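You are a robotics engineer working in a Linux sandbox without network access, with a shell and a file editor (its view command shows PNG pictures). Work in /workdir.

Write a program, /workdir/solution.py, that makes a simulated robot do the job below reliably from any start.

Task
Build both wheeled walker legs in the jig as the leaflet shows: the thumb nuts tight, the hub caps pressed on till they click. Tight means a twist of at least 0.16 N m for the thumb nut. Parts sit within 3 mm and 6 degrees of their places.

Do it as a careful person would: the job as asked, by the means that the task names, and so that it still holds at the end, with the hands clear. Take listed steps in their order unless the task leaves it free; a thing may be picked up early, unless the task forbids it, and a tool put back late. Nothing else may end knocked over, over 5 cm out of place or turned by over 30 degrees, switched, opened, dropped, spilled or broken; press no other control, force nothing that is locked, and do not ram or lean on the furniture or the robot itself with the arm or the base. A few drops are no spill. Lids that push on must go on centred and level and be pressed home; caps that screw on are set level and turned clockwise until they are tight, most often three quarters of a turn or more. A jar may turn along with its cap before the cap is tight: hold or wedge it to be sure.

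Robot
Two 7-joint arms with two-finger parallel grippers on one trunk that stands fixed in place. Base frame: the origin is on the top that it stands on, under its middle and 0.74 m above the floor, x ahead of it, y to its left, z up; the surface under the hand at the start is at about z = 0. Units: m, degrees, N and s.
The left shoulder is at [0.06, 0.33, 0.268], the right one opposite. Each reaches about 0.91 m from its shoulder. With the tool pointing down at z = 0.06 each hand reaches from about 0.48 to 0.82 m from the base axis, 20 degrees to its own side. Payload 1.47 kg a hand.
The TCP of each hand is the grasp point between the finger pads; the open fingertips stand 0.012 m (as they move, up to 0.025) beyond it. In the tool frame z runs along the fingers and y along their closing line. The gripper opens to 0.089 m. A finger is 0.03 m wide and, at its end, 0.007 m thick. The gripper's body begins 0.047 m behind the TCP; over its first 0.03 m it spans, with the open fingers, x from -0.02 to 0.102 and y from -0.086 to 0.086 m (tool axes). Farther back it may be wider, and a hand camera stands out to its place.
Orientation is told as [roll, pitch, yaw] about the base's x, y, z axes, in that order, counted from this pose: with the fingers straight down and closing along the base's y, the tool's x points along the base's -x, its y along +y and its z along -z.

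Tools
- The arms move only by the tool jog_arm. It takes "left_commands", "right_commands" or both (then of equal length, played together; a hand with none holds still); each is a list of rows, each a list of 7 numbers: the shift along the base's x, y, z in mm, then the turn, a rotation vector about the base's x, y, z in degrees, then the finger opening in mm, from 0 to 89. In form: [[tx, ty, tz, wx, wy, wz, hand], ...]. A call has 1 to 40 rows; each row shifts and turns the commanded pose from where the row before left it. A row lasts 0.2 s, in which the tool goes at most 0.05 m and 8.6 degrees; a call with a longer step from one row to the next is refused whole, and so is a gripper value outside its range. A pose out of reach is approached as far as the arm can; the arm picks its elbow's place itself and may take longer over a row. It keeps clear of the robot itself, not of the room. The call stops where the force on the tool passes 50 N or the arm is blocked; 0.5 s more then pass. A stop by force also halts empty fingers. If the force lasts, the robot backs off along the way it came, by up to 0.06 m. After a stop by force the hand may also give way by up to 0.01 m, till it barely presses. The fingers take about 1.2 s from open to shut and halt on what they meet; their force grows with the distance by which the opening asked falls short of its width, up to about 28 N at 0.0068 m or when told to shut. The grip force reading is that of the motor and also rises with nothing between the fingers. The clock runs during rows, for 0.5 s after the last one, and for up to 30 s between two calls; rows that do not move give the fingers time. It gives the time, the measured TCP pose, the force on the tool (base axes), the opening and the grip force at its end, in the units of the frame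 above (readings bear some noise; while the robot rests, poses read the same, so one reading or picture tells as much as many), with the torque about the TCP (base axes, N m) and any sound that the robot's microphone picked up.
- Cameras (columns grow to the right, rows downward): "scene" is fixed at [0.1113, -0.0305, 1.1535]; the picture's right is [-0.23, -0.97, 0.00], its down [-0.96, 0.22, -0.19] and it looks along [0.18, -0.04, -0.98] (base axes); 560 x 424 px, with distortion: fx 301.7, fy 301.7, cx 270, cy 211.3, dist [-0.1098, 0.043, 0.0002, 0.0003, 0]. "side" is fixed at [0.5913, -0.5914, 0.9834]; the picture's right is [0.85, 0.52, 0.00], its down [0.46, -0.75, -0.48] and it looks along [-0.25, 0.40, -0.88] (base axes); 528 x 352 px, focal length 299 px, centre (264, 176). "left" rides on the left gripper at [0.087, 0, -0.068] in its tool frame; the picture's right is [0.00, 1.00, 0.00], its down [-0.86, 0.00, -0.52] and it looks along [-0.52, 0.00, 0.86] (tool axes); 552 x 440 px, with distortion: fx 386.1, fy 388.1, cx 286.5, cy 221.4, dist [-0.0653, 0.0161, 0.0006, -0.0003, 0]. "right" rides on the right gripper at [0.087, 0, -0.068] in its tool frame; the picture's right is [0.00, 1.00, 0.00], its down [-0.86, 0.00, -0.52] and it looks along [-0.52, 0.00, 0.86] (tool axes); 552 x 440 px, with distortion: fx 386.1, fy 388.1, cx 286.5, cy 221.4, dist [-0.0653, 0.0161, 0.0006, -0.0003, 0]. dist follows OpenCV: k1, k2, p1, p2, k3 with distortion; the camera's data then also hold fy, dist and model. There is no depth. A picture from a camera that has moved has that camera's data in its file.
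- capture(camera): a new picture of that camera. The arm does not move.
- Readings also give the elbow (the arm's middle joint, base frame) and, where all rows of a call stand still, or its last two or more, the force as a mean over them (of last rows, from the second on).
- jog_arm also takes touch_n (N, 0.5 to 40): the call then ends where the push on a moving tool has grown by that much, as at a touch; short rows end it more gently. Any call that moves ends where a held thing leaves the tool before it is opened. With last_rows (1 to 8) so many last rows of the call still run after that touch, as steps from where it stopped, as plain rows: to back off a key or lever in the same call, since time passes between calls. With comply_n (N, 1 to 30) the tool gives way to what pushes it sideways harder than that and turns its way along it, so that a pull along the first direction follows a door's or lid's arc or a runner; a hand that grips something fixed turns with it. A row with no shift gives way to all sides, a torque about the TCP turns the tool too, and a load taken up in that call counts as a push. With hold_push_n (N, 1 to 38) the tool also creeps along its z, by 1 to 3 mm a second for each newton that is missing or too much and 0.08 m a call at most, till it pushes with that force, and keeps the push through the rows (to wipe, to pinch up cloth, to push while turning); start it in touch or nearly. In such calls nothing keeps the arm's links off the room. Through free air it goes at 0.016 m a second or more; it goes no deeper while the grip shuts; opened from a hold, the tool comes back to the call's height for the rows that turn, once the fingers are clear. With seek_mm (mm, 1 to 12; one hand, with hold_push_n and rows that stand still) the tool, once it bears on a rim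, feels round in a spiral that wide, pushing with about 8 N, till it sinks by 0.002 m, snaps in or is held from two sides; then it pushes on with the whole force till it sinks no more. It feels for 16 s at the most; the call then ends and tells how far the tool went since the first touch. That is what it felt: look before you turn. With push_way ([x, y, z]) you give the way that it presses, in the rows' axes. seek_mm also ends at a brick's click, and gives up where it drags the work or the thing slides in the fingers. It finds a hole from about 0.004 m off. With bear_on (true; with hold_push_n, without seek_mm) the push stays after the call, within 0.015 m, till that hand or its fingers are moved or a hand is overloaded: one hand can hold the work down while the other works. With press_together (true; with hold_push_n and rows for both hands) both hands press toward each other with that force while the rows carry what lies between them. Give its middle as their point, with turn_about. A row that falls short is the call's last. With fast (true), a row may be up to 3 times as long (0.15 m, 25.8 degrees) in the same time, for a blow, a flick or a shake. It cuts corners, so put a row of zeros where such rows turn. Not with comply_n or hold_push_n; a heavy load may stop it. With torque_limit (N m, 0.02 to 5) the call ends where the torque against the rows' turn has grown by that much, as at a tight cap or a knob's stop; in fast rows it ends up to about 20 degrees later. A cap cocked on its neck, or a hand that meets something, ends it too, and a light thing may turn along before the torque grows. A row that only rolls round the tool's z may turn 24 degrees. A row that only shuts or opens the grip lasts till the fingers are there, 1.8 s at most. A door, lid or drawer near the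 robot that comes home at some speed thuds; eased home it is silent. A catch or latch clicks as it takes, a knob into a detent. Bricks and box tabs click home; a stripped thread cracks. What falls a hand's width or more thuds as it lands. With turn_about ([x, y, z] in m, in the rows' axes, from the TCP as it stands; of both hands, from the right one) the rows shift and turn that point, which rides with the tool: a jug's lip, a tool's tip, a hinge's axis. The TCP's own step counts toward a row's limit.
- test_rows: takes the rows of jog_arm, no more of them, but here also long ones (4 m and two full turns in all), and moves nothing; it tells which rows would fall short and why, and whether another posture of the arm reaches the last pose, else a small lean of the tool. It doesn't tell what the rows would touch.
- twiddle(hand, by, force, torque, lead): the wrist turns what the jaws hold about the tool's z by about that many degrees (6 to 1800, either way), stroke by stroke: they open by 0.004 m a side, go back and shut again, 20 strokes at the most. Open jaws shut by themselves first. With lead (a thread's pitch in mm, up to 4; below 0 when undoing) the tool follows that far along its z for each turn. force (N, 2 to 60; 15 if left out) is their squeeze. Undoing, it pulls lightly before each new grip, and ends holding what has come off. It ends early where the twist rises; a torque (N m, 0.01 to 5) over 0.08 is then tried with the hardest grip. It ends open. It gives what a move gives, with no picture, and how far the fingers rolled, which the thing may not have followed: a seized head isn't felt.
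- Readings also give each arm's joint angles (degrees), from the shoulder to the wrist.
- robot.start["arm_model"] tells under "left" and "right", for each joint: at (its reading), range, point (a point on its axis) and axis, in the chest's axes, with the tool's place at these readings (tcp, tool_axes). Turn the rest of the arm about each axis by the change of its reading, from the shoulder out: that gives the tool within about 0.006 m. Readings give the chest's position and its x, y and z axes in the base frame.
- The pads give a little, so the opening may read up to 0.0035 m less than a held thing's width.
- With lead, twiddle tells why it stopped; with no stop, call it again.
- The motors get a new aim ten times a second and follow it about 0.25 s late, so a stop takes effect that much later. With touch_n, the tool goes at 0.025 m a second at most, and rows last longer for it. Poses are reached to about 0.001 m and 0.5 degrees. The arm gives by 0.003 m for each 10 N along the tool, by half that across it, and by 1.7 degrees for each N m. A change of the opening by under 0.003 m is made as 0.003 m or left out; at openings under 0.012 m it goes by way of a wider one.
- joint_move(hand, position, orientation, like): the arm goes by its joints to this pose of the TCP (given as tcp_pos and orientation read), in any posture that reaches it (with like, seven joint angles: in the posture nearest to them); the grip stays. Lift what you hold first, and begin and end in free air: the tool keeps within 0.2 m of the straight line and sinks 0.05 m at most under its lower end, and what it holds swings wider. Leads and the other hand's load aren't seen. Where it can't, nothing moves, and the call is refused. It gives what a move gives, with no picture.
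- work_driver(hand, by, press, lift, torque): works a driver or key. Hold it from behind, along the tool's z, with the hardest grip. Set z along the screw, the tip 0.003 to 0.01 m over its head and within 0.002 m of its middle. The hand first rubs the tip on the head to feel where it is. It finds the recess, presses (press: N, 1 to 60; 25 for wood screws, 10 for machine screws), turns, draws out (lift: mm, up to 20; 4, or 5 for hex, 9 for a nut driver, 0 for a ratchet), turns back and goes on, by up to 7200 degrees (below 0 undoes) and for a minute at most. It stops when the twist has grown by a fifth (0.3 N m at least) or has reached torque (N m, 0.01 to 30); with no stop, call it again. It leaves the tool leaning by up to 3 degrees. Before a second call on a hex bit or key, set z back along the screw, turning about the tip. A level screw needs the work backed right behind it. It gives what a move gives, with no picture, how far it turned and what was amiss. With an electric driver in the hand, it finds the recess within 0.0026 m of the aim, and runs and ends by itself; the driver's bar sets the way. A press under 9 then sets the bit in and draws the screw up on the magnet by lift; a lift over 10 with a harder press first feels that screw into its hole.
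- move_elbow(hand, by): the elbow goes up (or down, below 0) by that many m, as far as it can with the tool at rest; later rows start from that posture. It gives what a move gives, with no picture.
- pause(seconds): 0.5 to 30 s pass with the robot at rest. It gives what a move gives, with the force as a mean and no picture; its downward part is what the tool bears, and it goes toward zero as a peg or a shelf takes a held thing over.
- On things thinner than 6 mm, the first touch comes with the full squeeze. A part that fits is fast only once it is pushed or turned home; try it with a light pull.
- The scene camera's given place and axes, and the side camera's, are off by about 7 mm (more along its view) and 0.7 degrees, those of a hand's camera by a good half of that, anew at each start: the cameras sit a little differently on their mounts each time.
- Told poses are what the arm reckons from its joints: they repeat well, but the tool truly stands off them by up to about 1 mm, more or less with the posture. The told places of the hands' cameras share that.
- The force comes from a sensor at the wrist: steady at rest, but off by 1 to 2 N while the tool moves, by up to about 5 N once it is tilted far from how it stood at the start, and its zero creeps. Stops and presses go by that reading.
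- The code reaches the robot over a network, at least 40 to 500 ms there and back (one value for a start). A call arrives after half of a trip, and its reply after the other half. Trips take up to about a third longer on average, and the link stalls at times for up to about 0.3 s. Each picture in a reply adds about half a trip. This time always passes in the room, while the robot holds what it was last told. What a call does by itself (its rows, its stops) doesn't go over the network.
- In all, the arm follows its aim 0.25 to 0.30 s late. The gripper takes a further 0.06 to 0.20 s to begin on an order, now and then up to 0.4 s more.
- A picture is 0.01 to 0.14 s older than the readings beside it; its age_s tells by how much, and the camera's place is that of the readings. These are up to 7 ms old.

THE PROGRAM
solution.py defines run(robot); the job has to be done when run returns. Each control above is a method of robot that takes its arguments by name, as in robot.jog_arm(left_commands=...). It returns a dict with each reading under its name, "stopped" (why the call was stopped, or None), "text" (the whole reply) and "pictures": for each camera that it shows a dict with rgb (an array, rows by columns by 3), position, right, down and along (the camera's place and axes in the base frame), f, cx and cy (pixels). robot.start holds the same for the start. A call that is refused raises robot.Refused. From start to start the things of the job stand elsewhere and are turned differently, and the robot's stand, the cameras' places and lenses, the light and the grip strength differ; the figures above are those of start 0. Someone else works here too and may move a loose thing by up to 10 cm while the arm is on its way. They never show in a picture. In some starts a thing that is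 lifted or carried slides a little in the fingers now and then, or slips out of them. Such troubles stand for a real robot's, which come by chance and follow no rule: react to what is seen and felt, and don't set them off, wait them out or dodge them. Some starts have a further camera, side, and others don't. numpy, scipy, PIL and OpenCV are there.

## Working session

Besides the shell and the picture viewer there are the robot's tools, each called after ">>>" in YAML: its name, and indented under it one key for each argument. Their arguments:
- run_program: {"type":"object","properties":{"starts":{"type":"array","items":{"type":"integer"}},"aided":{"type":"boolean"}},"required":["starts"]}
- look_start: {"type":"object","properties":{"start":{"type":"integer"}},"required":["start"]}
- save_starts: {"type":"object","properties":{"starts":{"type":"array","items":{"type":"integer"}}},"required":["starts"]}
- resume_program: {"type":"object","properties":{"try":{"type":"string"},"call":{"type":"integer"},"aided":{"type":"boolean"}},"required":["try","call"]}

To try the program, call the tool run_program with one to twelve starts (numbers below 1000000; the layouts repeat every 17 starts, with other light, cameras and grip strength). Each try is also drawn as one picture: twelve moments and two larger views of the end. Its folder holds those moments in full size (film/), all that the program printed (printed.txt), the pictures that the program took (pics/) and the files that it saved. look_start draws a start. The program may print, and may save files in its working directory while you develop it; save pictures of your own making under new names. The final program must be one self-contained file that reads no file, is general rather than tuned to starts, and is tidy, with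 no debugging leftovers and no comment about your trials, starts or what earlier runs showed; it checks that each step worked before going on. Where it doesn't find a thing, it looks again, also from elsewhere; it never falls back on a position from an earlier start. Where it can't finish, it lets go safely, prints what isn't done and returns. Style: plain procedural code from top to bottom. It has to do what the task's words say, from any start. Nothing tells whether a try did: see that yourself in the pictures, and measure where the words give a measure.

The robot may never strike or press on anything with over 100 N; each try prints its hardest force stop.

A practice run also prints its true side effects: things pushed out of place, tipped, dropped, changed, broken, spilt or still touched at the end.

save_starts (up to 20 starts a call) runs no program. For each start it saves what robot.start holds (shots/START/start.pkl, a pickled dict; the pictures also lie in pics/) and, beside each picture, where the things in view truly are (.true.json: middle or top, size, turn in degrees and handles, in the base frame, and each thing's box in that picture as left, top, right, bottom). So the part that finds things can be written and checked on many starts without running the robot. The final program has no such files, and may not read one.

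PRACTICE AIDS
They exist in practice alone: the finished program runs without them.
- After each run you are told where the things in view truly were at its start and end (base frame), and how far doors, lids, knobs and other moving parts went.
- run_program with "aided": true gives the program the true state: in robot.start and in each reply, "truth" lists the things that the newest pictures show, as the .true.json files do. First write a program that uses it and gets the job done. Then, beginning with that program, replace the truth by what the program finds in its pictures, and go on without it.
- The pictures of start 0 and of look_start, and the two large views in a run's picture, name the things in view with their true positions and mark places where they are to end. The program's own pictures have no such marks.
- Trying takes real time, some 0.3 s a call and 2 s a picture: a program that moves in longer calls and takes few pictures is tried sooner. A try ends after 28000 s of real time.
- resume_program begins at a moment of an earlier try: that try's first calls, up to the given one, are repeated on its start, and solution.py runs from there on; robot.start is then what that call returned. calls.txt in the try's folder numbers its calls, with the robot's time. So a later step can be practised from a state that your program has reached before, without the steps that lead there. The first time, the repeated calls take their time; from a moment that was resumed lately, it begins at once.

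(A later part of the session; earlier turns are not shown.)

```bash
cd /workdir && cat src/a_head.py src/b_arm.py
```

```text
"""Builds two wheeled walker legs in their jig.

The order is the leaflet's, two of each: leg, spacer, bearing, wheel, bearing,
thumb nut, hub cap. Lengths are in metres and angles in degrees unless noted.
"""
from types import SimpleNamespace

import cv2
import numpy as np
from scipy.sparse.csgraph import dijkstra
from scipy.spatial.transform import Rotation

HANDS = ("left", "right")
OTHER = {"left": "right", "right": "left"}
SIDE = {"left": 1.0, "right": -1.0}
UP = np.array([0.0, 0.0, 1.0])
DOWN = np.diag([-1.0, 1.0, -1.0])
STILL = np.zeros(3)
HOVER = 0.185

# The jig and a leg, each about its middle, with x pointing away from the axle.
PLATE = np.array([0.1504, 0.1095, 0.012])
POCKET_Y = 0.072
AXLE_X, AXLE_TOP = -0.115, 0.090
HOLES_X = np.arange(5) * 0.025 - 0.015
PEG_PITCH, PEG_SEAT = 0.058, 0.020

# The table's edges, from the middle of the jig, which is screwed to it; walls stand at all but the near one.
TABLE_NEAR, TABLE_FAR, TABLE_SIDE = -0.44, 0.40, 0.632

# How many there are, radius, height, width at the grip, and how far over its foot the fingertips take it.
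PARTS = {
    "leg": SimpleNamespace(count=2, radius=0.016, height=0.028, width=0.0254, hold=0.005),
    "spacer": SimpleNamespace(count=2, radius=0.008, height=0.012, width=0.016, hold=0.003),
    "bearing": SimpleNamespace(count=4, radius=0.011, height=0.007, width=0.022, hold=0.0012),
    "wheel": SimpleNamespace(count=2, radius=0.0625, height=0.036, width=0.046, hold=0.023),
    "nut": SimpleNamespace(count=2, radius=0.013, height=0.0126, width=0.026, hold=0.0035),
    "cap": SimpleNamespace(count=2, radius=0.023, height=0.026, width=0.046, hold=0.008),
    "board": SimpleNamespace(count=2, radius=0.0275, height=0.012),
}

# The leaflet's steps, each with the height at which the part's foot ends.
STEPS = [("leg", 0.012), ("spacer", 0.040), ("bearing", 0.052), ("wheel", 0.053),
         ("bearing", 0.083), ("nut", 0.091), ("cap", 0.083)]

# What is known of the robot and the room; filled in by run().
world = SimpleNamespace()


class Thing(SimpleNamespace):
    """A record that equals only itself."""
    __eq__, __ne__, __hash__ = object.__eq__, object.__ne__, object.__hash__


class Stuck(Exception):
    """The job cannot go on."""


class Dropped(Exception):
    """The held part has left the fingers."""


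def spin(degrees):
    """The matrix of a turn about the vertical."""
    c, s = np.cos(np.radians(degrees)), np.sin(np.radians(degrees))
    return np.array([[c, -s, 0], [s, c, 0], [0, 0, 1]])


def turn(vector):
    """The matrix of a rotation vector in radians."""
    return Rotation.from_rotvec(vector).as_matrix()


def wrap(degrees):
    return (degrees + 180.0) % 360.0 - 180.0


def apart(a, b):
    """The distance between two points as seen from above."""
    return float(np.hypot(a[0] - b[0], a[1] - b[1]))


def at_height(p, z):
    return np.array([p[0], p[1], z])


def new_thing(kind, p, yaw=0.0):
    """A thing on the table: p is the middle of its foot."""
    return Thing(kind=kind, p=np.array(p, float), yaw=float(yaw), built=False)


def on_thing(thing, points):
    """Points given in a thing's own axes, in the base frame."""
    return np.asarray(points, float) @ spin(thing.yaw).T + thing.p


def seen_from(thing, points):
    """Points given in the base frame, in a thing's own axes."""
    return (np.asarray(points, float) - thing.p) @ spin(thing.yaw)


# ---------------------------------------------------------------- the arms' shape

SHOULDER = {hand: np.array([0.06, 0.33 * SIDE[hand], 0.268]) for hand in HANDS}
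SIGNS = {"left": np.array([-1.0, 1, -1, 1, -1, 1, -1]), "right": np.ones(7)}
LINK_STEP = np.array([[0, 0, 0], [0, 0, 0], [0, 0, 0.293], [0.0525, 0, 0],
                      [-0.0775, 0, 0.3425], [0, 0, 0], [-0.076, 0, 0.097]])
LOW = np.array([-175.0, -116, -175, -3, -175, -95, -175])
HIGH = np.array([175.0, 118, 175, 181, 175, 178, 175])

# Link, two ends and radius, for the right arm; the left one is its mirror image.
CAPSULES = [
    (0, (0, 0, -0.24), (0, 0, -0.06), 0.064), (0, (0, -0.012, 0), (0, 0, 0), 0.060),
    (1, (0, 0.078, 0), (0, 0.072, 0.13), 0.054), (1, (0, 0, 0.13), (0, 0, 0.23), 0.056),
    (2, (0, 0, -0.06), (0.0525, 0.025, 0), 0.054),
    (3, (0, 0.025, 0), (0, -0.074, 0), 0.052), (3, (0, -0.074, 0), (-0.0775, -0.068, 0.085), 0.050),
    (3, (-0.0775, 0, 0.085), (-0.0775, 0, 0.18), 0.050),
    (4, (0, -0.02, -0.14), (0, -0.062, -0.07), 0.034), (4, (0, -0.062, -0.07), (0, -0.06, 0), 0.034),
    (5, (0, -0.05, 0), (0, 0.018, 0), 0.046), (5, (0, 0.01, 0), (-0.076, 0, -0.015), 0.046),
    (5, (-0.076, 0, -0.015), (-0.076, 0, 0.11), 0.044),
]
# The mast of the overhead camera, between the arms.
MAST = [((0, 0, 0.02), (0, 0, 0.05), 0.050), ((0.01, 0, 0.097), (-0.085, 0, 0.097), 0.034),
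        ((0.03, -0.014, 0.098), (0.064, -0.014, 0.098), 0.011), ((0.03, 0.014, 0.098), (0.064, 0.014, 0.098), 0.011),
        ((0, 0, 0.10), (-0.17, 0, 0.76), 0.028), ((-0.12, -0.04, 0.81), (-0.12, 0.04, 0.81), 0.065)]


def chain(a, b, radius):
    """Balls (x, y, z, radius) that fill a capsule."""
    a, b = np.array(a, float), np.array(b, float)
    count = 2 + int(np.linalg.norm(b - a) / (0.8 * radius))
    return [(*(a + (b - a) * t), radius) for t in np.linspace(0, 1, count)]


LINK_BALLS = np.array([(link, *ball) for link, *capsule in CAPSULES for ball in chain(*capsule)])
MAST_BALLS = np.array([ball for capsule in MAST for ball in chain(*capsule)])


def tip_depth(opening):
    """How far the fingertips stand beyond the TCP."""
    return float(np.interp(opening, [0, 0.008, 0.018, 0.036, 0.046, 0.060, 0.075, 0.089],
                           [0.0242, 0.0249, 0.0253, 0.0245, 0.0233, 0.0210, 0.0173, 0.0121]))


def gripper_balls(opening):
    """The fingers, the gripper's body and its camera as balls in the tool frame."""
    tip, half = tip_depth(opening), opening / 2
    balls = [(0.093, 0, -0.085, 0.026), (0.095, 0, -0.105, 0.024), (0.055, 0, -0.11, 0.020),
             (-0.045, 0, -0.11, 0.034)]
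    for s in (-1, 1):
        balls += [(x, s * (half + 0.0035), tip - back, 0.0045)
                  for x in (-0.011, 0, 0.011) for back in (0.0045, 0.013)]
        balls += [(x, s * (half + 0.006), tip - back, 0.009) for x in (-0.007, 0.007) for back in (0.026, 0.040)]
        balls += [(0, s * (half + 0.016), tip - 0.056, 0.018), (0, s * (0.040 + 0.3 * opening), -0.062, 0.021),
                  (0, s * 0.02, -0.071, 0.024), (0, s * 0.045, -0.09, 0.025), (0, s * 0.02, -0.11, 0.040)]
    return np.array(balls)


def link_frames(hand, joints):
    """Origins and axes of the seven links and the tool, for each row of joint angles."""
    q = np.radians(np.atleast_2d(joints)) * SIGNS[hand]
    p, R = np.tile(SHOULDER[hand], (len(q), 1)), np.tile(np.eye(3), (len(q), 1, 1))
    origins, axes = np.empty((len(q), 8, 3)), np.empty((len(q), 8, 3, 3))
    for i in range(7):
        p = p + R @ LINK_STEP[i]
        c, s = np.cos(q[:, i, None]), np.sin(q[:, i, None])
        x, y, z = R[:, :, 0], R[:, :, 1], R[:, :, 2]
        R = np.stack([c * x - s * z, y, s * x + c * z] if i % 2 else [c * x + s * y, c * y - s * x, z], 2)
        origins[:, i], axes[:, i] = p, R
    origins[:, 7], axes[:, 7] = p + 0.1498 * R[:, :, 2], R * [-1, -1, 1]
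    return origins, axes


def jacobian(hand, origins, axes):
    pivots = np.stack([axes[:, i, :, 1 if i % 2 else 2] for i in range(7)], 1) * SIGNS[hand][:, None]
    return np.concatenate([np.cross(pivots, origins[:, 7:] - origins[:, :7]), 0.25 * pivots], 2).transpose(0, 2, 1)


def solve_joints(hand, p, R, seeds, rounds=25):
    """Joint angles for tool poses, each near its seed, and which of them were found."""
    q = np.array(np.atleast_2d(seeds), float)
    for k in range(rounds + 1):
        origins, axes = link_frames(hand, q)
        twist = Rotation.from_matrix(R @ axes[:, 7].transpose(0, 2, 1)).as_rotvec()
        error = np.hstack([p - origins[:, 7], 0.25 * twist])
        size = np.linalg.norm(error, axis=1)
        if k == rounds or size.max() < 1e-5:
            break
        J = jacobian(hand, origins, axes)
        damping = (1e-6 + 0.05 * size[:, None, None] ** 2) * np.eye(6)
        step = J.transpose(0, 2, 1) @ np.linalg.solve(J @ J.transpose(0, 2, 1) + damping, error[:, :, None])
        q += np.degrees(step[:, :, 0])
        q[:, ::2] = wrap(q[:, ::2])
        q[:, 1::2] = np.clip(q[:, 1::2], LOW[1::2], HIGH[1::2])
    return q, (size < 3e-4) & (q >= LOW).all(1) & (q <= HIGH).all(1)


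def part_balls(kind):
    """A part as balls in its own axes."""
    if kind == "leg":
        return np.array(chain((-0.12, 0, 0.014), (0.12, 0, 0.014), 0.018)
                        + chain((AXLE_X, 0, 0.04), (AXLE_X, 0, 0.085), 0.008))
    if kind == "wheel":
        return np.array([(*p, 0.016) for p in circle(0.0465, 0.016, 16)] + [(0, 0, 0.02, 0.02)])
    return np.array([(0, 0, PARTS[kind].height / 2, PARTS[kind].radius)])


def laden(hand):
    return world.grip is not None and world.grip.hand == hand


def arm_balls(hand, joints, with_load=True):
    """Centres, radii and link numbers of the balls that cover an arm and what it holds."""
    origins, axes = link_frames(hand, joints)
    tool = gripper_balls(world.opening[hand])
    if with_load and laden(hand):
        load = part_balls(world.grip.thing.kind)
        tool = np.vstack([tool, np.c_[load[:, :3] @ world.grip.axes.T + world.grip.at, load[:, 3]]])
    link = np.r_[LINK_BALLS[:, 0], np.full(len(tool), 7)].astype(int)
    local = np.vstack([LINK_BALLS[:, 1:4] * [1, SIGNS[hand][0], 1], tool[:, :3]])
    centres = origins[:, link] + np.einsum("nbij,bj->nbi", axes[:, link], local)
    return centres, np.r_[LINK_BALLS[:, 4], tool[:, 3]], link


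# ---------------------------------------------------------------- keeping clear

def ball_gap(centres, radii, others, other_radii):
    """For each set of balls, the least gap to the other balls."""
    a, b = centres.astype(np.float32), others.astype(np.float32)
    square = (a * a).sum(-1)[..., :, None] + (b * b).sum(-1)[..., None, :] - 2 * a @ np.swapaxes(b, -1, -2)
    return ((np.sqrt(np.maximum(square, 0)) - other_radii.astype(np.float32)).min(-1) - radii).min(-1)


def room_gap(centres, radii):
    """For each set of balls, the least gap to the walls, the leaflet and the mast."""
    gap = np.minimum(TABLE_SIDE - np.abs(centres[..., 1] - world.jig.p[1]), TABLE_FAR + world.jig.p[0] - centres[..., 0])
    x, y, z = np.moveaxis(seen_from(world.leaflet, centres), -1, 0)
    over, beside = np.maximum(0.5 * z - 0.866 * x, z - 0.27), np.abs(y) - world.leaflet.half_width
    leaflet = np.hypot(np.maximum(over, 0), np.maximum(beside, 0)) + np.minimum(np.maximum(over, beside), 0)
    gap = (np.minimum(gap, leaflet) - radii).min(-1)
    return np.minimum(gap, ball_gap(centres, radii, MAST_BALLS[:, :3], MAST_BALLS[:, 3]))


def footprints(things):
    """Rows of x, y, yaw, half length, half width, corner radius and top for what stands on the table."""
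    jig = world.jig
    rows = [(*jig.p[:2], jig.yaw, *PLATE[:2], 0, PLATE[2])]
    rows += [(*on_thing(jig, (x, y, 0))[:2], jig.yaw, 0.024, 0.028, 0, 0.026)
             for x in (-0.123, 0.123) for y in (-POCKET_Y, POCKET_Y)]
    for thing in things:
        x, y, z = thing.p
        if thing.kind == "board":
            rows.append((x, y, thing.yaw, 0.085, 0.0275, 0, 0.012))
            rows += [(*on_thing(thing, (k * PEG_PITCH, 0, 0))[:2], 0, 0, 0, 0.004, 0.026) for k in (-1, 0, 1)]
        elif thing.kind == "leg":
            rows.append((x, y, thing.yaw, 0.135, 0.016, 0, z + 0.028))
            rows.append((*on_thing(thing, (AXLE_X, 0, 0))[:2], 0, 0, 0, 0.004, z + AXLE_TOP))
        else:
            rows.append((x, y, 0, 0, 0, PARTS[thing.kind].radius, z + PARTS[thing.kind].height))
    return np.array(rows)


def table_gap(centres, radii, prints):
    """For each set of balls, the least gap to the footprints."""
    dx, dy = centres[..., 0, None] - prints[:, 0], centres[..., 1, None] - prints[:, 1]
    c, s = np.cos(np.radians(prints[:, 2])), np.sin(np.radians(prints[:, 2]))
    u, v = np.abs(c * dx + s * dy) - prints[:, 3], np.abs(c * dy - s * dx) - prints[:, 4]
    aside = np.hypot(np.maximum(u, 0), np.maximum(v, 0)) + np.minimum(np.maximum(u, v), 0) - prints[:, 5]
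    over = centres[..., 2, None] - prints[:, 6]
    gap = np.hypot(np.maximum(aside, 0), np.maximum(over, 0)) + np.minimum(np.maximum(aside, over), 0)
    return (gap.min(-1) - radii).min(-1)


def arm_gap(hand, joints, others=(), aloft=False):
    """For each posture, the least gap to the room, to itself and to the other arm in the given postures.

    With aloft its load counts too, and the whole hand has to stay above all that stands on the table.
    """
    centres, radii, link = arm_balls(hand, joints, with_load=aloft)
    moving = np.arange(len(link)) > np.flatnonzero(link == 0)[-3]
    gap = room_gap(centres[:, moving], radii[moving])
    for near, far in ((link <= 1, link >= 4), (link == 2, link >= 5), ((link == 3) | (link == 4), link == 7)):
        own = ball_gap(centres[:, near], radii[near], centres[:, far], radii[far])
        gap = np.minimum(gap, 2 * own + 0.012)
    high = (link >= 2) & ((link < 5) | aloft)
    gap = np.minimum(gap, (centres[:, high, 2] - radii[high]).min(1) - 0.108)
    theirs, their_radii, their_link = arm_balls(OTHER[hand], others if len(others) else np.zeros(7))
    fixed = (their_link == 0) | (len(others) > 0)
    for posture in theirs:
        gap = np.minimum(gap, ball_gap(centres, radii, posture[fixed], their_radii[fixed]))
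    return gap


# ---------------------------------------------------------------- readings and straight moves

def tool_axes(yaw, tilt=0.0):
    """Tool axes with the fingers down, tilted about their closing line and then turned."""
    return Rotation.from_euler("yz", [tilt, yaw], degrees=True).as_matrix() @ DOWN


def tcp(hand):
    return np.array(world.now[hand + "_tcp_pos"], float)


def axes_of(hand):
    return Rotation.from_euler("xyz", world.now[hand + "_orientation"], degrees=True).as_matrix() @ DOWN


def joints_of(hand):
    return np.array(world.now[hand + "_joint angles"], float)


def width_of(hand):
    return float(world.now[hand + "_gripper_width"])


def force_on(hand):
    return np.array(world.now[hand + "_wrist_force"], float)


def holds(hand, kind):
    return -0.004 < width_of(hand) - PARTS[kind].width < 0.003


def call(name, **arguments):
    """Makes a call of the robot, keeps its readings and sees that what is held is still there."""
    world.now = getattr(world.robot, name)(**arguments)
    world.heard += str(world.now.get("heard") or "")
    if world.grip and ("left the tool" in str(world.now["stopped"]) or not holds(world.grip.hand, world.grip.thing.kind)):
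        raise Dropped
    return world.now


def jog(hand, rows, **options):
    """Plays rows of (shift, turn) or (shift, turn, opening); tells why it stopped, if it did."""
    commands = []
    for shift, twist, *opening in rows:
        if opening:
            world.opening[hand] = opening[0]
        commands.append([float(v) for v in (*shift * 1000, *twist, world.opening[hand] * 1000)])
    return call("jog_arm", **{hand + "_commands": commands}, **options)["stopped"]


def rolls(degrees):
    """Rows that turn the tool clockwise about the vertical."""
    count = 1 + int(abs(degrees) / 23)
    return [(STILL, -UP * degrees / count) for _ in range(count)]


def twist_to(hand, R):
    return Rotation.from_matrix(R @ axes_of(hand).T).as_rotvec(degrees=True)


def move_by(hand, shift, twist, step, **options):
    count = int(np.clip(np.ceil(max(np.linalg.norm(shift) / step, np.linalg.norm(twist) / 6)), 1, 40))
    return jog(hand, [(shift / count, twist / count)] * count, **options)


def glide(hand, p, R=None, step=0.025, **options):
    """Moves the tool along a straight line."""
    return move_by(hand, p - tcp(hand), STILL if R is None else twist_to(hand, R), step, **options)


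def lower(hand, z, step, force):
    """Lowers the tool until it meets something; tells whether it got down to z."""
    return not glide(hand, at_height(tcp(hand), z), step=step, touch_n=force)


def set_fingers(hand, opening):
    world.opening[hand] = float(np.clip(opening, 0, 0.089))
    if abs(width_of(hand) - world.opening[hand]) > 0.0015:
        jog(hand, [(STILL, STILL)])


def rise(hand, z=HOVER):
    if tcp(hand)[2] < z - 0.001:
        glide(hand, at_height(tcp(hand), z))


# ---------------------------------------------------------------- choosing postures and ways

def slack_of(joints, wrist_room=16):
    """For each posture, how far it is from the joints' limits; the last joint needs more room."""
    return (np.minimum(joints - LOW, HIGH - joints) - np.eye(7)[6] * wrist_room).min(1)


def choose_posture(hand, poses, top=None, rolling=0, backing=0.0):
    """The best of the tool poses (position, axes, penalty), and the joint angles to reach it with.

    With top, the arm is to come straight down on the pose from that height, and the angles are those up there.
    The tool is to have room to roll by so many degrees either way, and to back away from its camera by so much.
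    """
    places, turns, penalties = (np.array(column) for column in zip(*poses))
    now, rng = joints_of(hand), world.rng
    pick = rng.integers(len(poses), size=420)
    seeds = rng.uniform(LOW, HIGH, (len(pick), 7))
    seeds[:300] = now + rng.normal(size=(300, 7)) * [35, 20, 35, 20, 35, 20, 100]
    seeds[150:300, 4] += 180 * rng.integers(2, size=150)
    best = None
    for spread in (14.0, 6.0, 0.0):
        q, found = solve_joints(hand, places[pick], turns[pick], seeds)
        q, pick = q[found], pick[found]
        if not len(q):
            break
        passed, smooth = [q], np.ones(len(q), bool)
        lift = UP * np.maximum((top or 0) - places[pick, 2:], 0)
        back = -backing * turns[pick, :, 0]
        for shift in [0.3 * lift] + [0.68 * lift + back] * (backing > 0) + [0.65 * lift, lift] if top else ():
            q, found = solve_joints(hand, places[pick] + shift, turns[pick], q, 6)
            smooth &= found & (np.abs(q - passed[-1]).max(1) < 35)
            passed.append(q)
        rolled = [passed[0] + np.eye(7)[6] * angle for angle in (-30, 30) if rolling]
        gap = np.min([arm_gap(hand, posture) for posture in passed + rolled], 0)
        slack = np.min([slack_of(posture, 16 + min(rolling, 90)) for posture in passed], 0)
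        ease = np.min([np.linalg.svd(jacobian(hand, *link_frames(hand, posture)), compute_uv=False)[:, -1]
                       for posture in passed], 0)
        cost = (penalties[pick] + (np.abs(q - now) * [1, 1, 1, 0.5, 0.7, 0.5, 0.2]).sum(1) / 150
                + 8 * np.clip(1 - gap / 0.055, 0, None) ** 2 + 3 * np.clip(1 - slack / 20, 0, None) ** 2
                + 4 * np.clip(1 - ease / 0.09, 0, None) ** 2 + 3 * (q[:, 5] < 0) + (q[:, 2] / 80) ** 2)
        fits = smooth & (gap > 0.012) & (slack > 4) & (ease > 0.02) & (arm_gap(hand, q, aloft=True) > 0.006)
        for barred in world.barred[hand]:
            fits &= np.abs(q - barred)[:, :5].max(1) > 30
        order = np.argsort(cost + 50 * ~fits)[:12]
        if fits[order[0]] and (best is None or cost[order[0]] < best.cost):
            k = order[0]
            best = SimpleNamespace(hand=hand, cost=cost[k], joints=q[k], p=places[pick[k]], R=turns[pick[k]],
                                   backing=backing)
        parents = rng.choice(order, 110)
        seeds = q[parents] + rng.normal(size=(110, 7)) * spread
        pick = np.where(rng.random(110) < 0.3, rng.integers(len(poses), size=110), pick[parents])
    return best


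def between(a, b):
    return np.linspace(a, b, 2 + int(np.abs(b - a).max() / 3))


def find_way(hand, goal, others):
    """Postures that lead from the present one to the goal, with straight joint moves between them."""
    start = joints_of(hand)
    ends = arm_gap(hand, [start, goal], others, aloft=True)
    lean = 110 if not laden(hand) else 40 if start[5] * goal[5] > 0 and abs(start[4] - goal[4]) < 150 else 90
    upright = min(np.cos(np.radians(lean)), -link_frames(hand, [start, goal])[1][:, 7, 2, 2].max() - 0.05)

    def free(q, margin):
        from_ends = np.stack([np.abs(q - end).max(1) for end in (start, goal)], 1)
        needed = np.minimum(margin, (ends - 0.003 + from_ends * 0.0004).min(1))
        return (arm_gap(hand, q, others, aloft=True) > needed) & (-link_frames(hand, q)[1][:, 7, 2, 2] > upright)

    if free(between(start, goal), 0.028).all():
        return [start, goal]
    for margin, spread in ((0.028, 25), (0.022, 45), (0.014, 70)):
        nodes = start + world.rng.random((700, 1)) * (goal - start)
        nodes += world.rng.normal(size=(700, 7)) * spread * world.rng.uniform(0.3, 1.2, (700, 1))
        origins, axes = link_frames(hand, nodes[:350])
        yaws = np.degrees(np.arctan2(-axes[:, 7, 1, 0], -axes[:, 7, 0, 0]))
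        places = np.maximum(origins[:, 7], [-1, -1, HOVER + 0.02])
        nodes[:350] = solve_joints(hand, places, np.array([tool_axes(yaw) for yaw in yaws]), nodes[:350], 10)[0]
        nodes = nodes[((nodes > LOW + 5) & (nodes < HIGH - 5)).all(1)]
        nodes = np.vstack([start, goal, nodes[free(nodes, margin + 0.006)][:160]])
        lengths = np.linalg.norm((nodes[:, None] - nodes) * [1, 1, 1, 0.8, 0.6, 0.6, 0.3], axis=2) + 15
        checked = set()
        for _ in range(250):
            before = dijkstra(lengths, indices=0, return_predecessors=True)[1]
            if before[1] < 0:
                break
            way = [1]
            while way[0] != 0:
                way.insert(0, before[way[0]])
            for a, b in zip(way, way[1:]):
                if (a, b) not in checked and not free(between(nodes[a], nodes[b]), margin).all():
                    lengths[a, b] = lengths[b, a] = 0
                    break
                checked.add((a, b))
            else:
                return list(nodes[way])
    return None


def swing(hand, a, b):
    """Takes the arm by its joints from one posture to another, in halves where the robot refuses the whole."""
    origins, axes = link_frames(hand, b)
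    angles = Rotation.from_matrix(axes[0, 7] @ DOWN).as_euler("xyz", degrees=True)
    try:
        reply = call("joint_move", hand=hand, position=origins[0, 7].tolist(), orientation=angles.tolist(),
                     like=b.tolist())
    except world.robot.Refused:
        log("REFUSED", hand, np.round(a), np.round(b))
        return np.abs(b - a).max() > 12 and swing(hand, a, (a + b) / 2) and swing(hand, (a + b) / 2, b)
    log("OFF", hand, np.round(b), joints_of(hand), reply["stopped"], when=reply["stopped"] or np.abs(joints_of(hand) - b).max() > 15)
    return not reply["stopped"] and np.abs(joints_of(hand) - b).max() < 25


def follow(hand, way):
    """Takes the arm along a way, in pieces over which the tool goes nearly straight."""
    for a, b in zip(way, way[1:]):
        path = link_frames(hand, np.linspace(a, b, 21))[0][:, 7]
        bow = np.linalg.norm(path - np.linspace(path[0], path[-1], 21), axis=1).max()
        sag = min(path[0, 2], path[-1, 2]) - path[:, 2].min()
        stops = np.linspace(a, b, 2 + int(max(bow / 0.13, sag / 0.03)))
        if not all(swing(hand, *piece) for piece in zip(stops, stops[1:])):
            return False
    return True


def make_room(hand, busy):
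    """Parks an arm where it is clear of the other arm's postures."""
    rng, now = world.rng, joints_of(hand)
    rise(hand)
    places = rng.uniform([0.15, 0.12, 0.22], [0.62, 0.62, 0.45], (500, 3)) * [1, SIDE[hand], 1]
    turns = np.array([tool_axes(yaw) for yaw in rng.uniform(-180, 180, 500)])
    q, found = solve_joints(hand, places, turns, now + rng.normal(size=(500, 7)) * [40, 20, 40, 20, 30, 20, 20])
    q = q[found & ((q > LOW + 12) & (q < HIGH - 12)).all(1)]
    q = q[arm_gap(hand, q, aloft=True) > 0.03]
    centres, radii, link = arm_balls(hand, q)
    theirs, their_radii, _ = arm_balls(OTHER[hand], busy)
    moving = link > 0
    away = np.min([ball_gap(centres[:, moving], radii[moving], posture, their_radii) for posture in theirs], 0)
    cost = (np.abs(q - now)[:, :6].sum(1) / 200 + 8 * np.clip(1 - away / 0.16, 0, None) ** 2
            + 3 * np.clip(1 - arm_gap(hand, q) / 0.06, 0, None))
    for goal in q[np.argsort(cost)[:4]]:
        way = find_way(hand, goal, [joints_of(OTHER[hand])])
        if way and follow(hand, way):
            return True
    return False


def travel(plan, rolling=0):
    """Brings the arm into a planned posture, with the other arm out of its way and of a roll by so many degrees."""
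    hand, other = plan.hand, OTHER[plan.hand]
    rise(hand)
    for _ in range(3):
        way = find_way(hand, plan.joints, ())
        if way is None:
            break
        below = solve_joints(hand, plan.p, plan.R, plan.joints)[0]
        busy = np.vstack([between(a, b)[::4] for a, b in zip(way, way[1:])]
                         + [below + np.eye(7)[6] * angle for angle in range(-rolling, rolling, 30)] + [plan.joints, below])
        centres, radii, _ = arm_balls(hand, busy)
        theirs, their_radii, link = arm_balls(other, joints_of(other))
        if ball_gap(centres, radii, theirs[0, link > 0], their_radii[link > 0]).min() < 0.07:
            make_room(other, busy)
        way = find_way(hand, plan.joints, [joints_of(other)])
        if way and arm_gap(hand, busy[-2:], [joints_of(other)]).min() > 0.008 and follow(hand, way):
            return True
    world.barred[hand].append(plan.joints)
    return False
```

```bash
cd /workdir && cat src/e_job.py
```

```text
# ---------------------------------------------------------------- taking a part

SPARE = 0.013
STRADDLE = 0.013
TIGHT = 0.23
ROLLING = {"nut": 180, "bearing": 60}
STARTED = {"spacer": 0.004, "bearing": 0.0007, "wheel": 0.008, "nut": 0.0007, "cap": 0.008}
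TILTS = (20, 30, 40, 50)


def others(thing):
    return [other for other in world.things if other is not thing]


def roomy(poses, opening, things):
    """Those of the poses at which the hand is clear of the things, with a penalty where it is only just."""
    if not poses:
        return []
    balls = gripper_balls(opening)
    gaps = table_gap(np.array([balls[:, :3] @ R.T + p for p, R, _ in poses]), balls[:, 3], footprints(things))
    return [(p, R, penalty + 4 * max(1 - gap / 0.014, 0) ** 2) for (p, R, penalty), gap in zip(poses, gaps)
            if gap > 0.0005]


def grasp_poses(thing, tilts):
    """Tool poses to take a thing with: a leg across its tube with the camera away from the axle, others any way."""
    part = PARTS[thing.kind]
    if thing.kind == "leg":
        ways = [(on_thing(thing, (x, 0, 0)), thing.yaw + 180, tilt, 60 * abs(x + 0.01) + tilt / 10)
                for x in np.arange(-0.06, 0.045, 0.01) for tilt in tilts]
    else:
        ways = [(thing.p, yaw, tilt, tilt / 10) for yaw in range(0, 360, 10) for tilt in tilts]
    poses = []
    for foot, yaw, tilt, penalty in ways:
        R = tool_axes(yaw, tilt)
        tips = foot + UP * (part.hold + 0.007 * np.sin(np.radians(tilt))) + R[:, 0] * 0.008 * (tilt > 0)
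        poses.append((tips - R[:, 2] * tip_depth(part.width), R, penalty))
    return poses


def grip_on(thing, hand, p, R):
    """Where a thing lies in the tool frame when it is taken at a pose."""
    return SimpleNamespace(hand=hand, thing=thing, at=R.T @ (thing.p - p), axes=R.T @ spin(thing.yaw))


def plan_holding(grip, opening, poses, **options):
    """The best posture for one of the poses, as if the hand had this grip."""
    kept = world.opening, world.grip
    world.opening, world.grip = {**world.opening, grip.hand: opening}, grip
    plan = choose_posture(grip.hand, poses, top=HOVER, **options) if poses else None
    world.opening, world.grip = kept
    return plan


def plan_grasp(thing, among, hand, tilts=(0,)):
    """The best posture for a hand to take a thing from among others, with the fingers closer in where it is tight."""
    if apart(thing.p, SHOULDER[hand]) < 0.72:
        for spare in (SPARE, 0.008, 0.0045):
            opening = PARTS[thing.kind].width + spare
            poses = roomy(grasp_poses(thing, tilts), opening, among)
            plan = poses and plan_holding(grip_on(thing, hand, *poses[len(poses) // 2][:2]), opening, poses)
            if plan:
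                plan.thing, plan.opening, plan.cost = thing, opening, plan.cost + 400 * (SPARE - spare)
                return plan
    return None


def within_reach(thing, among, hands=HANDS):
    return any(plan_grasp(thing, among, hand) for hand in sorted(hands, key=lambda h: apart(thing.p, SHOULDER[h])))


def carrying(grip, foot, yaw):
    """The tool's pose with the held part standing upright at a place."""
    R = spin(yaw) @ grip.axes.T
    return foot - R @ grip.at, R


def foot_of(grip):
    return tcp(grip.hand) + axes_of(grip.hand) @ grip.at


def fit_held(view, grip):
    """The grip with the part where the picture shows it between the fingers.

    Only a leg is long enough to show in one picture how deep and how level it is held.
    """
    def scene(x):
        at, axes = grip.at + x[:3], turn([0, x[3], x[4]]) @ grip.axes
        return [(view, (corners @ axes.T + at) @ view.tool_R.T + view.tool_p, tint)
                for corners, tint in LOOKS[grip.thing.kind]]

    spread = (0.004, 0.002, 0.004, 0.05, 0.01) if grip.thing.kind == "leg" else (0.004, 0.0005, 1e-6, 1e-6, 1e-6)
    x, seen, found = fit(scene, np.zeros(5), spread, (16, 10, 6, 3, 2, 2))
    return SimpleNamespace(**{**vars(grip), "at": grip.at + x[:3], "axes": turn([0, x[3], 0]) @ grip.axes,
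                              "match": seen @ found / max(seen.sum(), 1e-6)})


def squeeze(hand, kind):
    set_fingers(hand, PARTS[kind].width - 0.008)


def let_go(hand, kind):
    world.grip = None
    set_fingers(hand, PARTS[kind].width + SPARE)


def descend(hand, p, R, step, force):
    """Goes down to a pose and corrects the way on it; tells whether it got there without meeting anything."""
    for share in (0.4, 1.0):
        if glide(hand, at_height(p, tcp(hand)[2] + share * (p[2] - tcp(hand)[2])), R, step=step, touch_n=force):
            return False
    return True


def take(plan):
    """Goes to a thing, looks at it closely and lifts it; tells whether it did, or has to plan anew."""
    hand, R, kind, part = plan.hand, plan.R, plan.thing.kind, PARTS[plan.thing.kind]
    grip, expected = grip_on(plan.thing, hand, plan.p, R), new_thing(kind, plan.thing.p, plan.thing.yaw)
    set_fingers(hand, 0.089)
    if not travel(plan):
        log("no way")
        return False
    high = look(hand)
    notice(high)
    thing = grip.thing = min(loose(kind), key=lambda other: apart(other.p, expected.p), default=None)
    if thing is None or apart(thing.p, expected.p) > 0.006 or abs(wrap(thing.yaw - expected.yaw)) > 4:
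        log("moved", thing and vars(thing))
        return False
    p, R = carrying(grip, thing.p, thing.yaw)
    world.opening[hand] = plan.opening
    if (not roomy([(p, R, 0)], plan.opening - 0.002, others(thing))
            or glide(hand, p + UP * (part.height + 0.010), R, step=0.005, touch_n=8)):
        log("no room")
        return False
    low = look(hand)
    near = refine([low], thing, reaches=(14, 8, 4, 2.5, 2))
    both = refine([high, low], near, rise_spread=0.0005)
    log(kind, hand, "high", mm(thing.p), round(thing.yaw, 2), "low", mm(near.p - thing.p), f"m{near.match:.2f} s{near.seen:.2f}", "both", mm(both.p - thing.p), f"m{both.match:.2f}", true_of(thing))
    if not still_there(low, near):
        forget(thing)
        return False
    if apart(near.p, thing.p) > 0.003:
        thing.p, thing.yaw = near.p, near.yaw
        return False
    p, R = carrying(grip, both.p, both.yaw)
    if not descend(hand, p, R, 0.003, 4):
        log("blocked", mm(tcp(hand) - p))
        return False
    squeeze(hand, kind)
    if not holds(hand, kind):
        log("bad width", width_of(hand))
        let_go(hand, kind)
        return False
    view = look(hand)
    grip.at = view.tool_R.T @ (both.p - view.tool_p) * [1, 0, 1]
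    grip.first = fit_held(view, grip)
    log("gripped", width_of(hand), world.now[hand + "_finger_force"], "at", mm(grip.at), "seen", mm(grip.first.at - grip.at), round(grip.first.match, 2))
    grip.at += (grip.first.at - grip.at) * [0.5, 0.5, 0]
    world.things.remove(thing)
    world.grip = grip
    rises = [0.002, 0.004, 0.006, 0.010]
    rest = max(HOVER - tcp(hand)[2] - sum(rises), 0.001)
    jog(hand, [(UP * step, STILL) for step in rises + [rest / 6] * 6])
    return True


def has_slid(view, grip):
    """Whether the held part is no longer where it was when it was gripped."""
    now = fit_held(view, grip)
    log("   held", mm(now.at - grip.first.at), round(now.match, 2))
    return now.match < 0.3 or np.linalg.norm(now.at - grip.first.at) > 0.001


def plan_carry(grip, places, among, **options):
    """The best posture to set the held part down in, at one of the places (foot, yaw, penalty)."""
    opening = PARTS[grip.thing.kind].width + SPARE
    poses = roomy([(*carrying(grip, foot, yaw), penalty) for foot, yaw, penalty in places], opening, among)
    plan = plan_holding(grip, opening, poses, **options)
    if plan:
        plan.foot, plan.yaw = plan.p + plan.R @ grip.at, np.degrees(np.arctan2(*(plan.R @ grip.axes)[1::-1, 0]))
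    return plan


def plan_fitting(grip, pocket, seat):
    """The best posture to bring the held part to its seat in."""
    kind = grip.thing.kind
    if kind == "leg":
        return plan_carry(grip, [(on_thing(world.jig, (0, pocket, seat)), world.jig.yaw, 0)], others(grip.thing))
    beside = [other for other in others(grip.thing) if other not in world.stacks[pocket][1:]]
    for backing, penalty in ((0.062, 0), (0.028, 6)):
        places = [(at_height(axle_of(pocket), seat), yaw, penalty) for yaw in range(0, 360, 10)]
        plan = plan_carry(grip, places, beside, rolling=ROLLING.get(kind, 0), backing=backing)
        if plan:
            return plan
    return None


# ---------------------------------------------------------------- making room

def axle_of(pocket):
    stack = world.stacks[pocket]
    return on_thing(stack[0], (AXLE_X, 0, 0)) if stack else on_thing(world.jig, (AXLE_X, pocket, 0))


def wheels_to_come():
    return [new_thing("wheel", at_height(axle_of(pocket), dict(STEPS)["wheel"])) for pocket in world.stacks]


def free_round(thing, among):
    """The gap between a thing and other things as seen from above; none if it is not well on the table."""
    balls = part_balls(thing.kind)
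    centres = on_thing(thing, balls[:, :3]) * [1, 1, 0]
    return table_gap(centres[None], balls[:, 3], footprints(among))[0] * on_table(centres, 0.055).all()


def put_aside(grip, hands=HANDS):
    """Sets the held part down on a free place of the table from which one of these hands can take it from above."""
    hand, kind = grip.hand, grip.thing.kind
    grid = np.dstack([*np.mgrid[-0.3:0.31:0.03, -0.51:0.52:0.03], np.zeros((21, 35))]).reshape(-1, 3) + world.jig.p
    grid = grid[on_table(grid, 0.055) & (grid[:, 0] > 0.16)]
    for _ in range(10):
        among, places = world.things + wheels_to_come(), []
        for p in grid:
            penalty = 4 * apart(p, tcp(hand)) + 16 * sum((apart(p, SHOULDER[h]) - 0.45) ** 2 for h in {hand, *hands})
            for yaws in np.arange(0, 360, 20).reshape(18 if kind == "leg" else 1, -1):
                gap = free_round(new_thing(kind, p, yaws[0]), among)
                places += [(p, yaw, penalty + 4 * max(1 - gap / 0.07, 0)) for yaw in yaws if gap > 0.02]
        plan = plan_carry(grip, sorted(places, key=lambda place: place[2])[:450], among)
        if plan is None:
            break
        thing = new_thing(kind, at_height(plan.foot, 0), plan.yaw)
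        grid = grid[np.linalg.norm(grid - thing.p, axis=1) > 0.05]
        if not within_reach(thing, among, hands) or not travel(plan):
            continue
        notice(look(hand), but=kind)
        if free_round(thing, world.things) < 0.015:
            continue
        if lower(hand, plan.p[2] + 0.02, 0.005, 4):
            lower(hand, plan.p[2] - 0.012, 0.001, 3)
        log("put aside", kind, mm(thing.p), "foot", mm(foot_of(grip)))
        if foot_of(grip)[2] < 0.03:
            let_go(hand, kind)
            world.things.append(thing)
            return rise(hand)
    raise Stuck(f"there is no free place to set a {kind} down")


def shaded(thing, wheel):
    """Whether a thing could no longer be taken once a wheel hangs on its axle."""
    if apart(thing.p, wheel.p) > 0.2:
        return False
    among = [other for other in others(thing) if other.built or other.kind != "wheel"]
    return (apart(thing.p, wheel.p) < PARTS["wheel"].radius + PARTS[thing.kind].radius + 0.005
            or not within_reach(thing, among + [wheel]))


# ---------------------------------------------------------------- putting a part in its place

def clicked():
    return "snap" in world.heard or "click" in world.heard


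def press(hand, p, R, least, most):
    """Pushes straight down until the tool is at a pose and pushes with least, or it clicks, or the push reaches most.

    The loaded arm gives way sideways, which each step takes out. It ends unloaded and tells how far above the pose.
    """
    zero, aim, twisted, sank = force_on(hand), tcp(hand), STILL, 0.0
    for _ in range(32):
        here, push = tcp(hand), force_on(hand) - zero
        above = here[2] - p[2]
        log("   press", mm(here - p), np.round(push, 1), np.round(twist_to(hand, R), 1), width_of(hand))
        if push[2] > most or above < -0.004 or (above < 0.0008 and push[2] >= least) or clicked():
            break
        shift, twist = 0.8 * (p - here + 0.00015 * push), 0.6 * twist_to(hand, R)
        shift[2] = -0.002 - min(0.0001 * max(push[2], 0) + min(sank, max(above, 0)), 0.0003 * (most - push[2]))
        if move_by(hand, shift, twist, 0.002):
            return above
        aim, twisted, sank = aim + shift, twisted + twist, max(here[2] - tcp(hand)[2], 0)
    if push[2] > 3:
        move_by(hand, here - aim, -twisted, 0.003)
    return above


def roll_room(hand, way, most, p):
    """How far the tool can roll at a place close by, clockwise for way 1 and anticlockwise for way -1."""
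    path = list(solve_joints(hand, p, axes_of(hand), joints_of(hand))[0])
    for angle in range(10, most + 1, 10):
        q, found = solve_joints(hand, p, spin(-way * angle) @ axes_of(hand), path[-1], 6)
        if not found[0]:
            break
        path.append(q[0])
    gap, slack = arm_gap(hand, path, [joints_of(OTHER[hand])]), slack_of(np.array(path), 6)
    free = (gap > min(gap[0] - 0.001, 0.008)) & (slack > min(slack[0] - 1, 5))
    return 10 * (int(np.cumprod(free).sum()) - 1)


def wring_down(hand, p):
    """Works a tight part down its axle to a height by twisting it to and fro under a light push."""
    for _ in range(12):
        here = tcp(hand)
        if here[2] < p[2]:
            break
        ahead, back = (min(roll_room(hand, way, 50, at_height(here, p[2])), 45) for way in (1, -1))
        swings = (rolls(-ahead - back) + rolls(ahead + back)) * (1 if here[2] < p[2] + 0.010 else 2)
        jog(hand, [((p - here) * [0.5, 0.5, 0], STILL)] + rolls(ahead) + swings + rolls(-ahead), hold_push_n=9)
        log("   wrung", mm(tcp(hand) - p), force_on(hand), world.now[hand + "_wrist_torque"], width_of(hand))
        if here[2] - tcp(hand)[2] < 0.001:
            break


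def press_home(hand, thing, R):
    """Presses a part down with the fingertips, which straddle the axle; tells how far above its seat it ends."""
    part, opening = PARTS[thing.kind], 0.0 if thing.kind == "cap" else STRADDLE
    glide(hand, tcp(hand) + UP * (part.height - part.hold + 0.008), R)
    set_fingers(hand, opening)
    p = thing.p + UP * (part.height + tip_depth(opening))
    glide(hand, at_height(p, tcp(hand)[2] - 0.003), R, step=0.003)
    lower(hand, p[2] - 0.004, 0.002, 3)
    return press(hand, p, R, 42 if thing.kind == "cap" else 12, 42)


def in_place(hand, thing):
    """Lifts the hand off a part and sees whether that sits where it should, if need be from other sides."""
    glide(hand, at_height(tcp(hand), AXLE_TOP + 0.055))
    world.opening[hand] = 0.089
    glide(hand, at_height(tcp(hand), HOVER))
    for way, most in ((1, 0), (1, 60), (-1, 120)):
        if most:
            jog(hand, rolls(way * roll_room(hand, way, most, tcp(hand))))
        seen = refine([look(hand)], thing, LOOKS[thing.kind][:None if thing.kind == "leg" else 1])
        log(thing.kind, "in place?", mm(seen.p - thing.p), round(seen.yaw - thing.yaw, 2), f"m{seen.match:.2f} s{seen.seen:.2f}", true_of(thing))
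        if seen.match > 0.45 and apart(seen.p, thing.p) < 0.003 and abs(seen.yaw - thing.yaw) < 2:
            if thing.kind == "leg":
                thing.p, thing.yaw = seen.p, seen.yaw
            return True
    raise Dropped


def lay_leg(grip, pocket, seat):
    """Lays the held leg between the blocks of a pocket, whose lead-ins centre it; tells whether it lies there."""
    hand, leg, yaw = grip.hand, grip.thing, world.jig.yaw
    foot = on_thing(world.jig, (0, pocket, seat))
    for _ in range(4):
        glide(hand, *carrying(grip, foot + UP * 0.05, yaw))
        now = fit_held(look(hand), grip)
        log("   held", mm(now.at - grip.at), round(now.match, 2), np.round(Rotation.from_matrix(now.axes @ grip.axes.T).as_rotvec(degrees=True), 2))
        if now.match < 0.6:
            break
        grip.at, grip.axes = now.at * [1, 0, 1], now.axes
        for over in (0.028, 0.018):
            glide(hand, *carrying(grip, foot + UP * over, yaw), step=0.008)
        lower(hand, tcp(hand)[2] - 0.021, 0.001, 4)
        log("leg down", mm(foot_of(grip) - foot), force_on(hand), world.now[hand + "_wrist_torque"], world.now[hand + "_orientation"])
        if foot_of(grip)[2] < seat + 0.0125:
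            let_go(hand, "leg")
            now = fit_held(look(hand), grip)
            higher_end = foot_of(now)[2] + 0.135 * abs(axes_of(hand)[2] @ now.axes[:, 0])
            log("   released", mm(foot_of(now) - foot), mm(higher_end - seat), round(now.match, 2), true_of(new_thing("leg", foot)))
            if now.match > 0.6 and higher_end < seat + 0.005:
                leg.p, leg.yaw = foot, yaw
                return in_place(hand, leg)
            squeeze(hand, "leg")
            world.grip = grip
    return put_aside(grip)


def find_axle(views, pocket):
    """The foot of the leg under an axle, from what shows of the axle and of the last part on it."""
    leg, top = world.stacks[pocket][0], world.stacks[pocket][-1]
    lift = UP * (top.p[2] - leg.p[2])
    shapes = [(corners + lift, tint) for corners, tint in LOOKS[top.kind][:1] if top is not leg]
    if top.kind == "nut":
        shapes += [(corners + lift, tint) for corners, tint in LOOKS["nut"][1:]]
    else:
        shapes += [(lathe((0.004, lift[2] + PARTS[top.kind].height), (0.004, AXLE_TOP - 0.0015), (0.0029, AXLE_TOP)), None),
                   (circle(0.0029, AXLE_TOP), None)]
    return refine(views, new_thing("axle", axle_of(pocket)), shapes, reaches=(6, 3, 2, 2), rise_spread=0.0005)


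def over_axle(grip, pocket, seat):
    """Brings the held part just over an axle's tip and gives the tool's pose with it seated, or None if it slid."""
    hand, kind = grip.hand, grip.thing.kind
    top = axle_of(pocket) + UP * AXLE_TOP
    p, R = carrying(grip, top + UP * 0.022, grip.yaw)
    views = []
    for back in (grip.backing, 0.0)[:1 if kind in ("wheel", "cap") else 2]:
        glide(hand, p - R[:, 0] * back, R)
        views.append(look(hand))
    if has_slid(views[-1], grip):
        return None
    axle = find_axle(views, pocket)
    log("axle", mm(R.T @ (axle.p - axle_of(pocket))), f"m{axle.match:.2f} s{axle.seen:.2f}", mm(axle.p))
    if axle.match < 0.35 or apart(axle.p, top) > 0.005:
        raise Stuck("an axle is not where it should be")
    for over in (0.016, 0.009, 0.005):
        p, R = carrying(grip, at_height(axle.p, top[2] + over), grip.yaw)
        glide(hand, p, R, step=0.015 if over > 0.01 else 0.004)
    log("   approach", mm(tcp(hand) - p), np.round(twist_to(hand, R), 2))
    return carrying(grip, at_height(axle.p, seat), grip.yaw)


def regrip(hand, p, most):
    """Opens the fingers from the nut, rolls back and takes it again, upright at p."""
    shut, upright = world.opening[hand], np.degrees(np.cross(axes_of(hand)[:, 2], -UP))
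    jog(hand, [(STILL, STILL, PARTS["nut"].width + 0.009)] + [((p - tcp(hand)) / 3, upright / 3)] * 3
        + rolls(-roll_room(hand, -1, most, p)) + [(STILL, STILL, shut)])


def screw_down(hand, p):
    """Turns the nut in the fingers down its thread stroke by stroke, gripping anew at p; gives the twist it took."""
    world.grip, zero, twist = None, world.now[hand + "_wrist_torque"][2], 0.0
    for _ in range(60):
        ahead = roll_room(hand, 1, 320, p)
        snug = jog(hand, [(-UP * 0.0015, STILL)] + rolls(ahead), torque_limit=0.1)
        log("   stroke", ahead, bool(snug), mm(tcp(hand) - p), force_on(hand), world.now[hand + "_wrist_torque"], width_of(hand), joints_of(hand))
        regrip(hand, p, 110 if snug else 320)
        if not holds(hand, "nut"):
            break
        for k in range(roll_room(hand, 1, 110, p) // 5 if snug else 0):
            jog(hand, [(STILL, -UP * 2.5)] * 2)
            twist = world.now[hand + "_wrist_torque"][2] - zero
            log("   tighten", f"twist {twist:.2f}", mm(tcp(hand) - p), force_on(hand), world.now[hand + "_wrist_torque"], width_of(hand), world.now[hand + "_orientation"])
            if abs(twist) > TIGHT:
                return abs(twist)
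            if k > 2 and abs(twist) < 0.04:
                break
    return abs(twist)


def enter(grip, pocket, seat):
    """Starts the held part on an axle's tip and gives the tool's pose with it seated, or None if it does not go on."""
    hand, tip = grip.hand, axle_of(pocket)[2] + AXLE_TOP
    for _ in range(4):
        seated = over_axle(grip, pocket, seat)
        if seated is None:
            break
        lower(hand, seated[0][2] + tip - 0.010 - seat, 0.001, 3)
        log("entered", mm(foot_of(grip) - at_height(seated[0] + seated[1] @ grip.at, 0)), force_on(hand))
        if foot_of(grip)[2] < tip - STARTED[grip.thing.kind]:
            return seated
        glide(hand, tcp(hand) + UP * 0.022)
    return None


def thread(grip, pocket, seat):
    """Puts the held part on an axle and brings it home; tells whether it is there."""
    hand, thing, kind, under = grip.hand, grip.thing, grip.thing.kind, world.stacks[pocket][-1]
    world.heard = ""
    seated = enter(grip, pocket, seat)
    if seated is None:
        return put_aside(grip)
    p, R = seated
    thing.p = at_height(p + R @ grip.at, seat)
    if kind == "nut":
        twist = screw_down(hand, at_height(thing.p, p[2]))
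        let_go(hand, kind)
        if in_place(hand, thing) and twist < 0.2:
            raise Stuck("a nut does not get tight")
        return True
    if kind == "bearing":
        wring_down(hand, p + UP * (max(under.p[2] + PARTS[under.kind].height - PARTS[kind].hold - seat, 0) + 0.002))
    else:
        if tcp(hand)[2] > p[2] + 0.012:
            glide(hand, p + UP * 0.008, R, step=0.004, touch_n=5)
        lower(hand, p[2] - 0.002, 0.001, 4)
    home = kind in ("spacer", "wheel") and tcp(hand)[2] < p[2] + 0.0012
    log("let go", mm(tcp(hand) - p), force_on(hand))
    let_go(hand, kind)
    for _ in range(2):
        if not home:
            above = press_home(hand, thing, R)
            home = clicked() if kind == "cap" else abs(above) < 0.003
            log("pressed", mm(above), world.heard)
    if in_place(hand, thing) and not home:
        raise Stuck(f"a {kind} does not go home")
    return True


# ---------------------------------------------------------------- the job

def cheapest(plans):
    return min(filter(None, plans), key=lambda plan: plan.cost, default=None)


def next_plan(kind, seat, pocket):
    """Which thing to take next for a step; if it is only to be put aside, also the hands that are to fit it later."""
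    if not loose(kind):
        survey([kind], [], near=world.lost_at.get(kind))
    if not loose(kind):
        raise Stuck(f"a {kind} cannot be found")
    if kind == "wheel":
        wheel = wheels_to_come()[list(world.stacks).index(pocket)]
        for thing in world.things:
            if not thing.built and thing.kind not in ("board", "wheel") and shaded(thing, wheel):
                for tilts in ((0,), TILTS):
                    plan = cheapest(plan_grasp(thing, others(thing), hand, tilts) for hand in HANDS)
                    if plan:
                        return plan, HANDS
    sample = loose(kind)[0]
    pose = min(grasp_poses(sample, (0,)), key=lambda pose: pose[2])[:2]
    fitting = {hand: plan_fitting(grip_on(sample, hand, *pose), pocket, seat) for hand in HANDS}
    able = [hand for hand in HANDS if fitting[hand]]
    if not able:
        raise Stuck(f"neither hand can bring a {kind} to its place")
    for tilts in ((0,), TILTS):
        plans = list(filter(None, (plan_grasp(thing, others(thing), hand, tilts)
                                   for thing in loose(kind) for hand in HANDS)))
        for plan in plans:
            plan.cost += 8 * apart(plan.thing.p, axle_of(pocket)) + (fitting[plan.hand].cost if plan.hand in able else 40)
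        if plans:
            plan = cheapest(plans)
            return plan, able if tilts == TILTS or plan.hand not in able else None
    raise Stuck(f"no {kind} is within reach")


def bring(grip, pocket, seat):
    """Carries the held part to the jig and fits it; tells whether it is in its place."""
    for _ in range(3):
        plan = plan_fitting(grip, pocket, seat)
        if plan and travel(plan, ROLLING.get(grip.thing.kind, 0)):
            grip.yaw, grip.backing = plan.yaw, plan.backing
            return (lay_leg if grip.thing.kind == "leg" else thread)(grip, pocket, seat)
    return put_aside(grip)


def search_for(kind, hand):
    """Looks for a part that has got away from a hand."""
    world.lost_at[kind], lacking = at_height(tcp(hand), 0), missing(kind)
    let_go(hand, kind)
    rise(hand)
    set_fingers(hand, 0.089)
    view = look(hand)
    notice(view)
    survey([kind], [view], near=world.lost_at[kind], rounds=10)
    if missing(kind) >= lacking:
        raise Stuck(f"a {kind} has got away and cannot be found")


def build_step(kind, seat, pocket):
    """Fits one part, and tries again where it was moved, slipped or did not go on."""
    world.barred = {hand: [] for hand in HANDS}
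    for _ in range(14):
        plan, takers = next_plan(kind, seat, pocket)
        try:
            grip = take(plan) and world.grip
            if grip and (put_aside(grip, takers) if takers else bring(grip, pocket, seat)):
                grip.thing.built = True
                world.stacks[pocket].append(grip.thing)
                world.things.append(grip.thing)
                return
        except Dropped:
            log("DROPPED", mm(tcp(plan.hand)))
            search_for(plan.thing.kind, plan.hand)
        rise(plan.hand)
    raise Stuck(f"a {kind} could not be fitted")


def get_ready(robot):
    world.robot, world.now, world.heard, world.grip = robot, robot.start, "", None
    world.rng, world.things, world.lost_at = np.random.default_rng(0), [], {}
    world.stacks, world.barred = {POCKET_Y: [], -POCKET_Y: []}, {hand: [] for hand in HANDS}
    world.opening, world.mount = dict.fromkeys(HANDS, 0.089), dict.fromkeys(HANDS, np.zeros(6))
    first = {camera: make_view(picture, camera) for camera, picture in robot.start["pictures"].items()}
    world.jig = find_jig(list(first.values()))
    world.leaflet = new_thing("leaflet", on_thing(world.jig, (0.17, 0, 0)))
    world.leaflet.half_width = 0.30
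    views = tour("left") + tour("right")
    calibrate(views)
    views = [mounted(view, world.mount[view.camera]) for view in [first[hand] for hand in HANDS] + views]
    find_leaflet()
    for view in views:
        notice(view)
    survey(list(PARTS), views)
```

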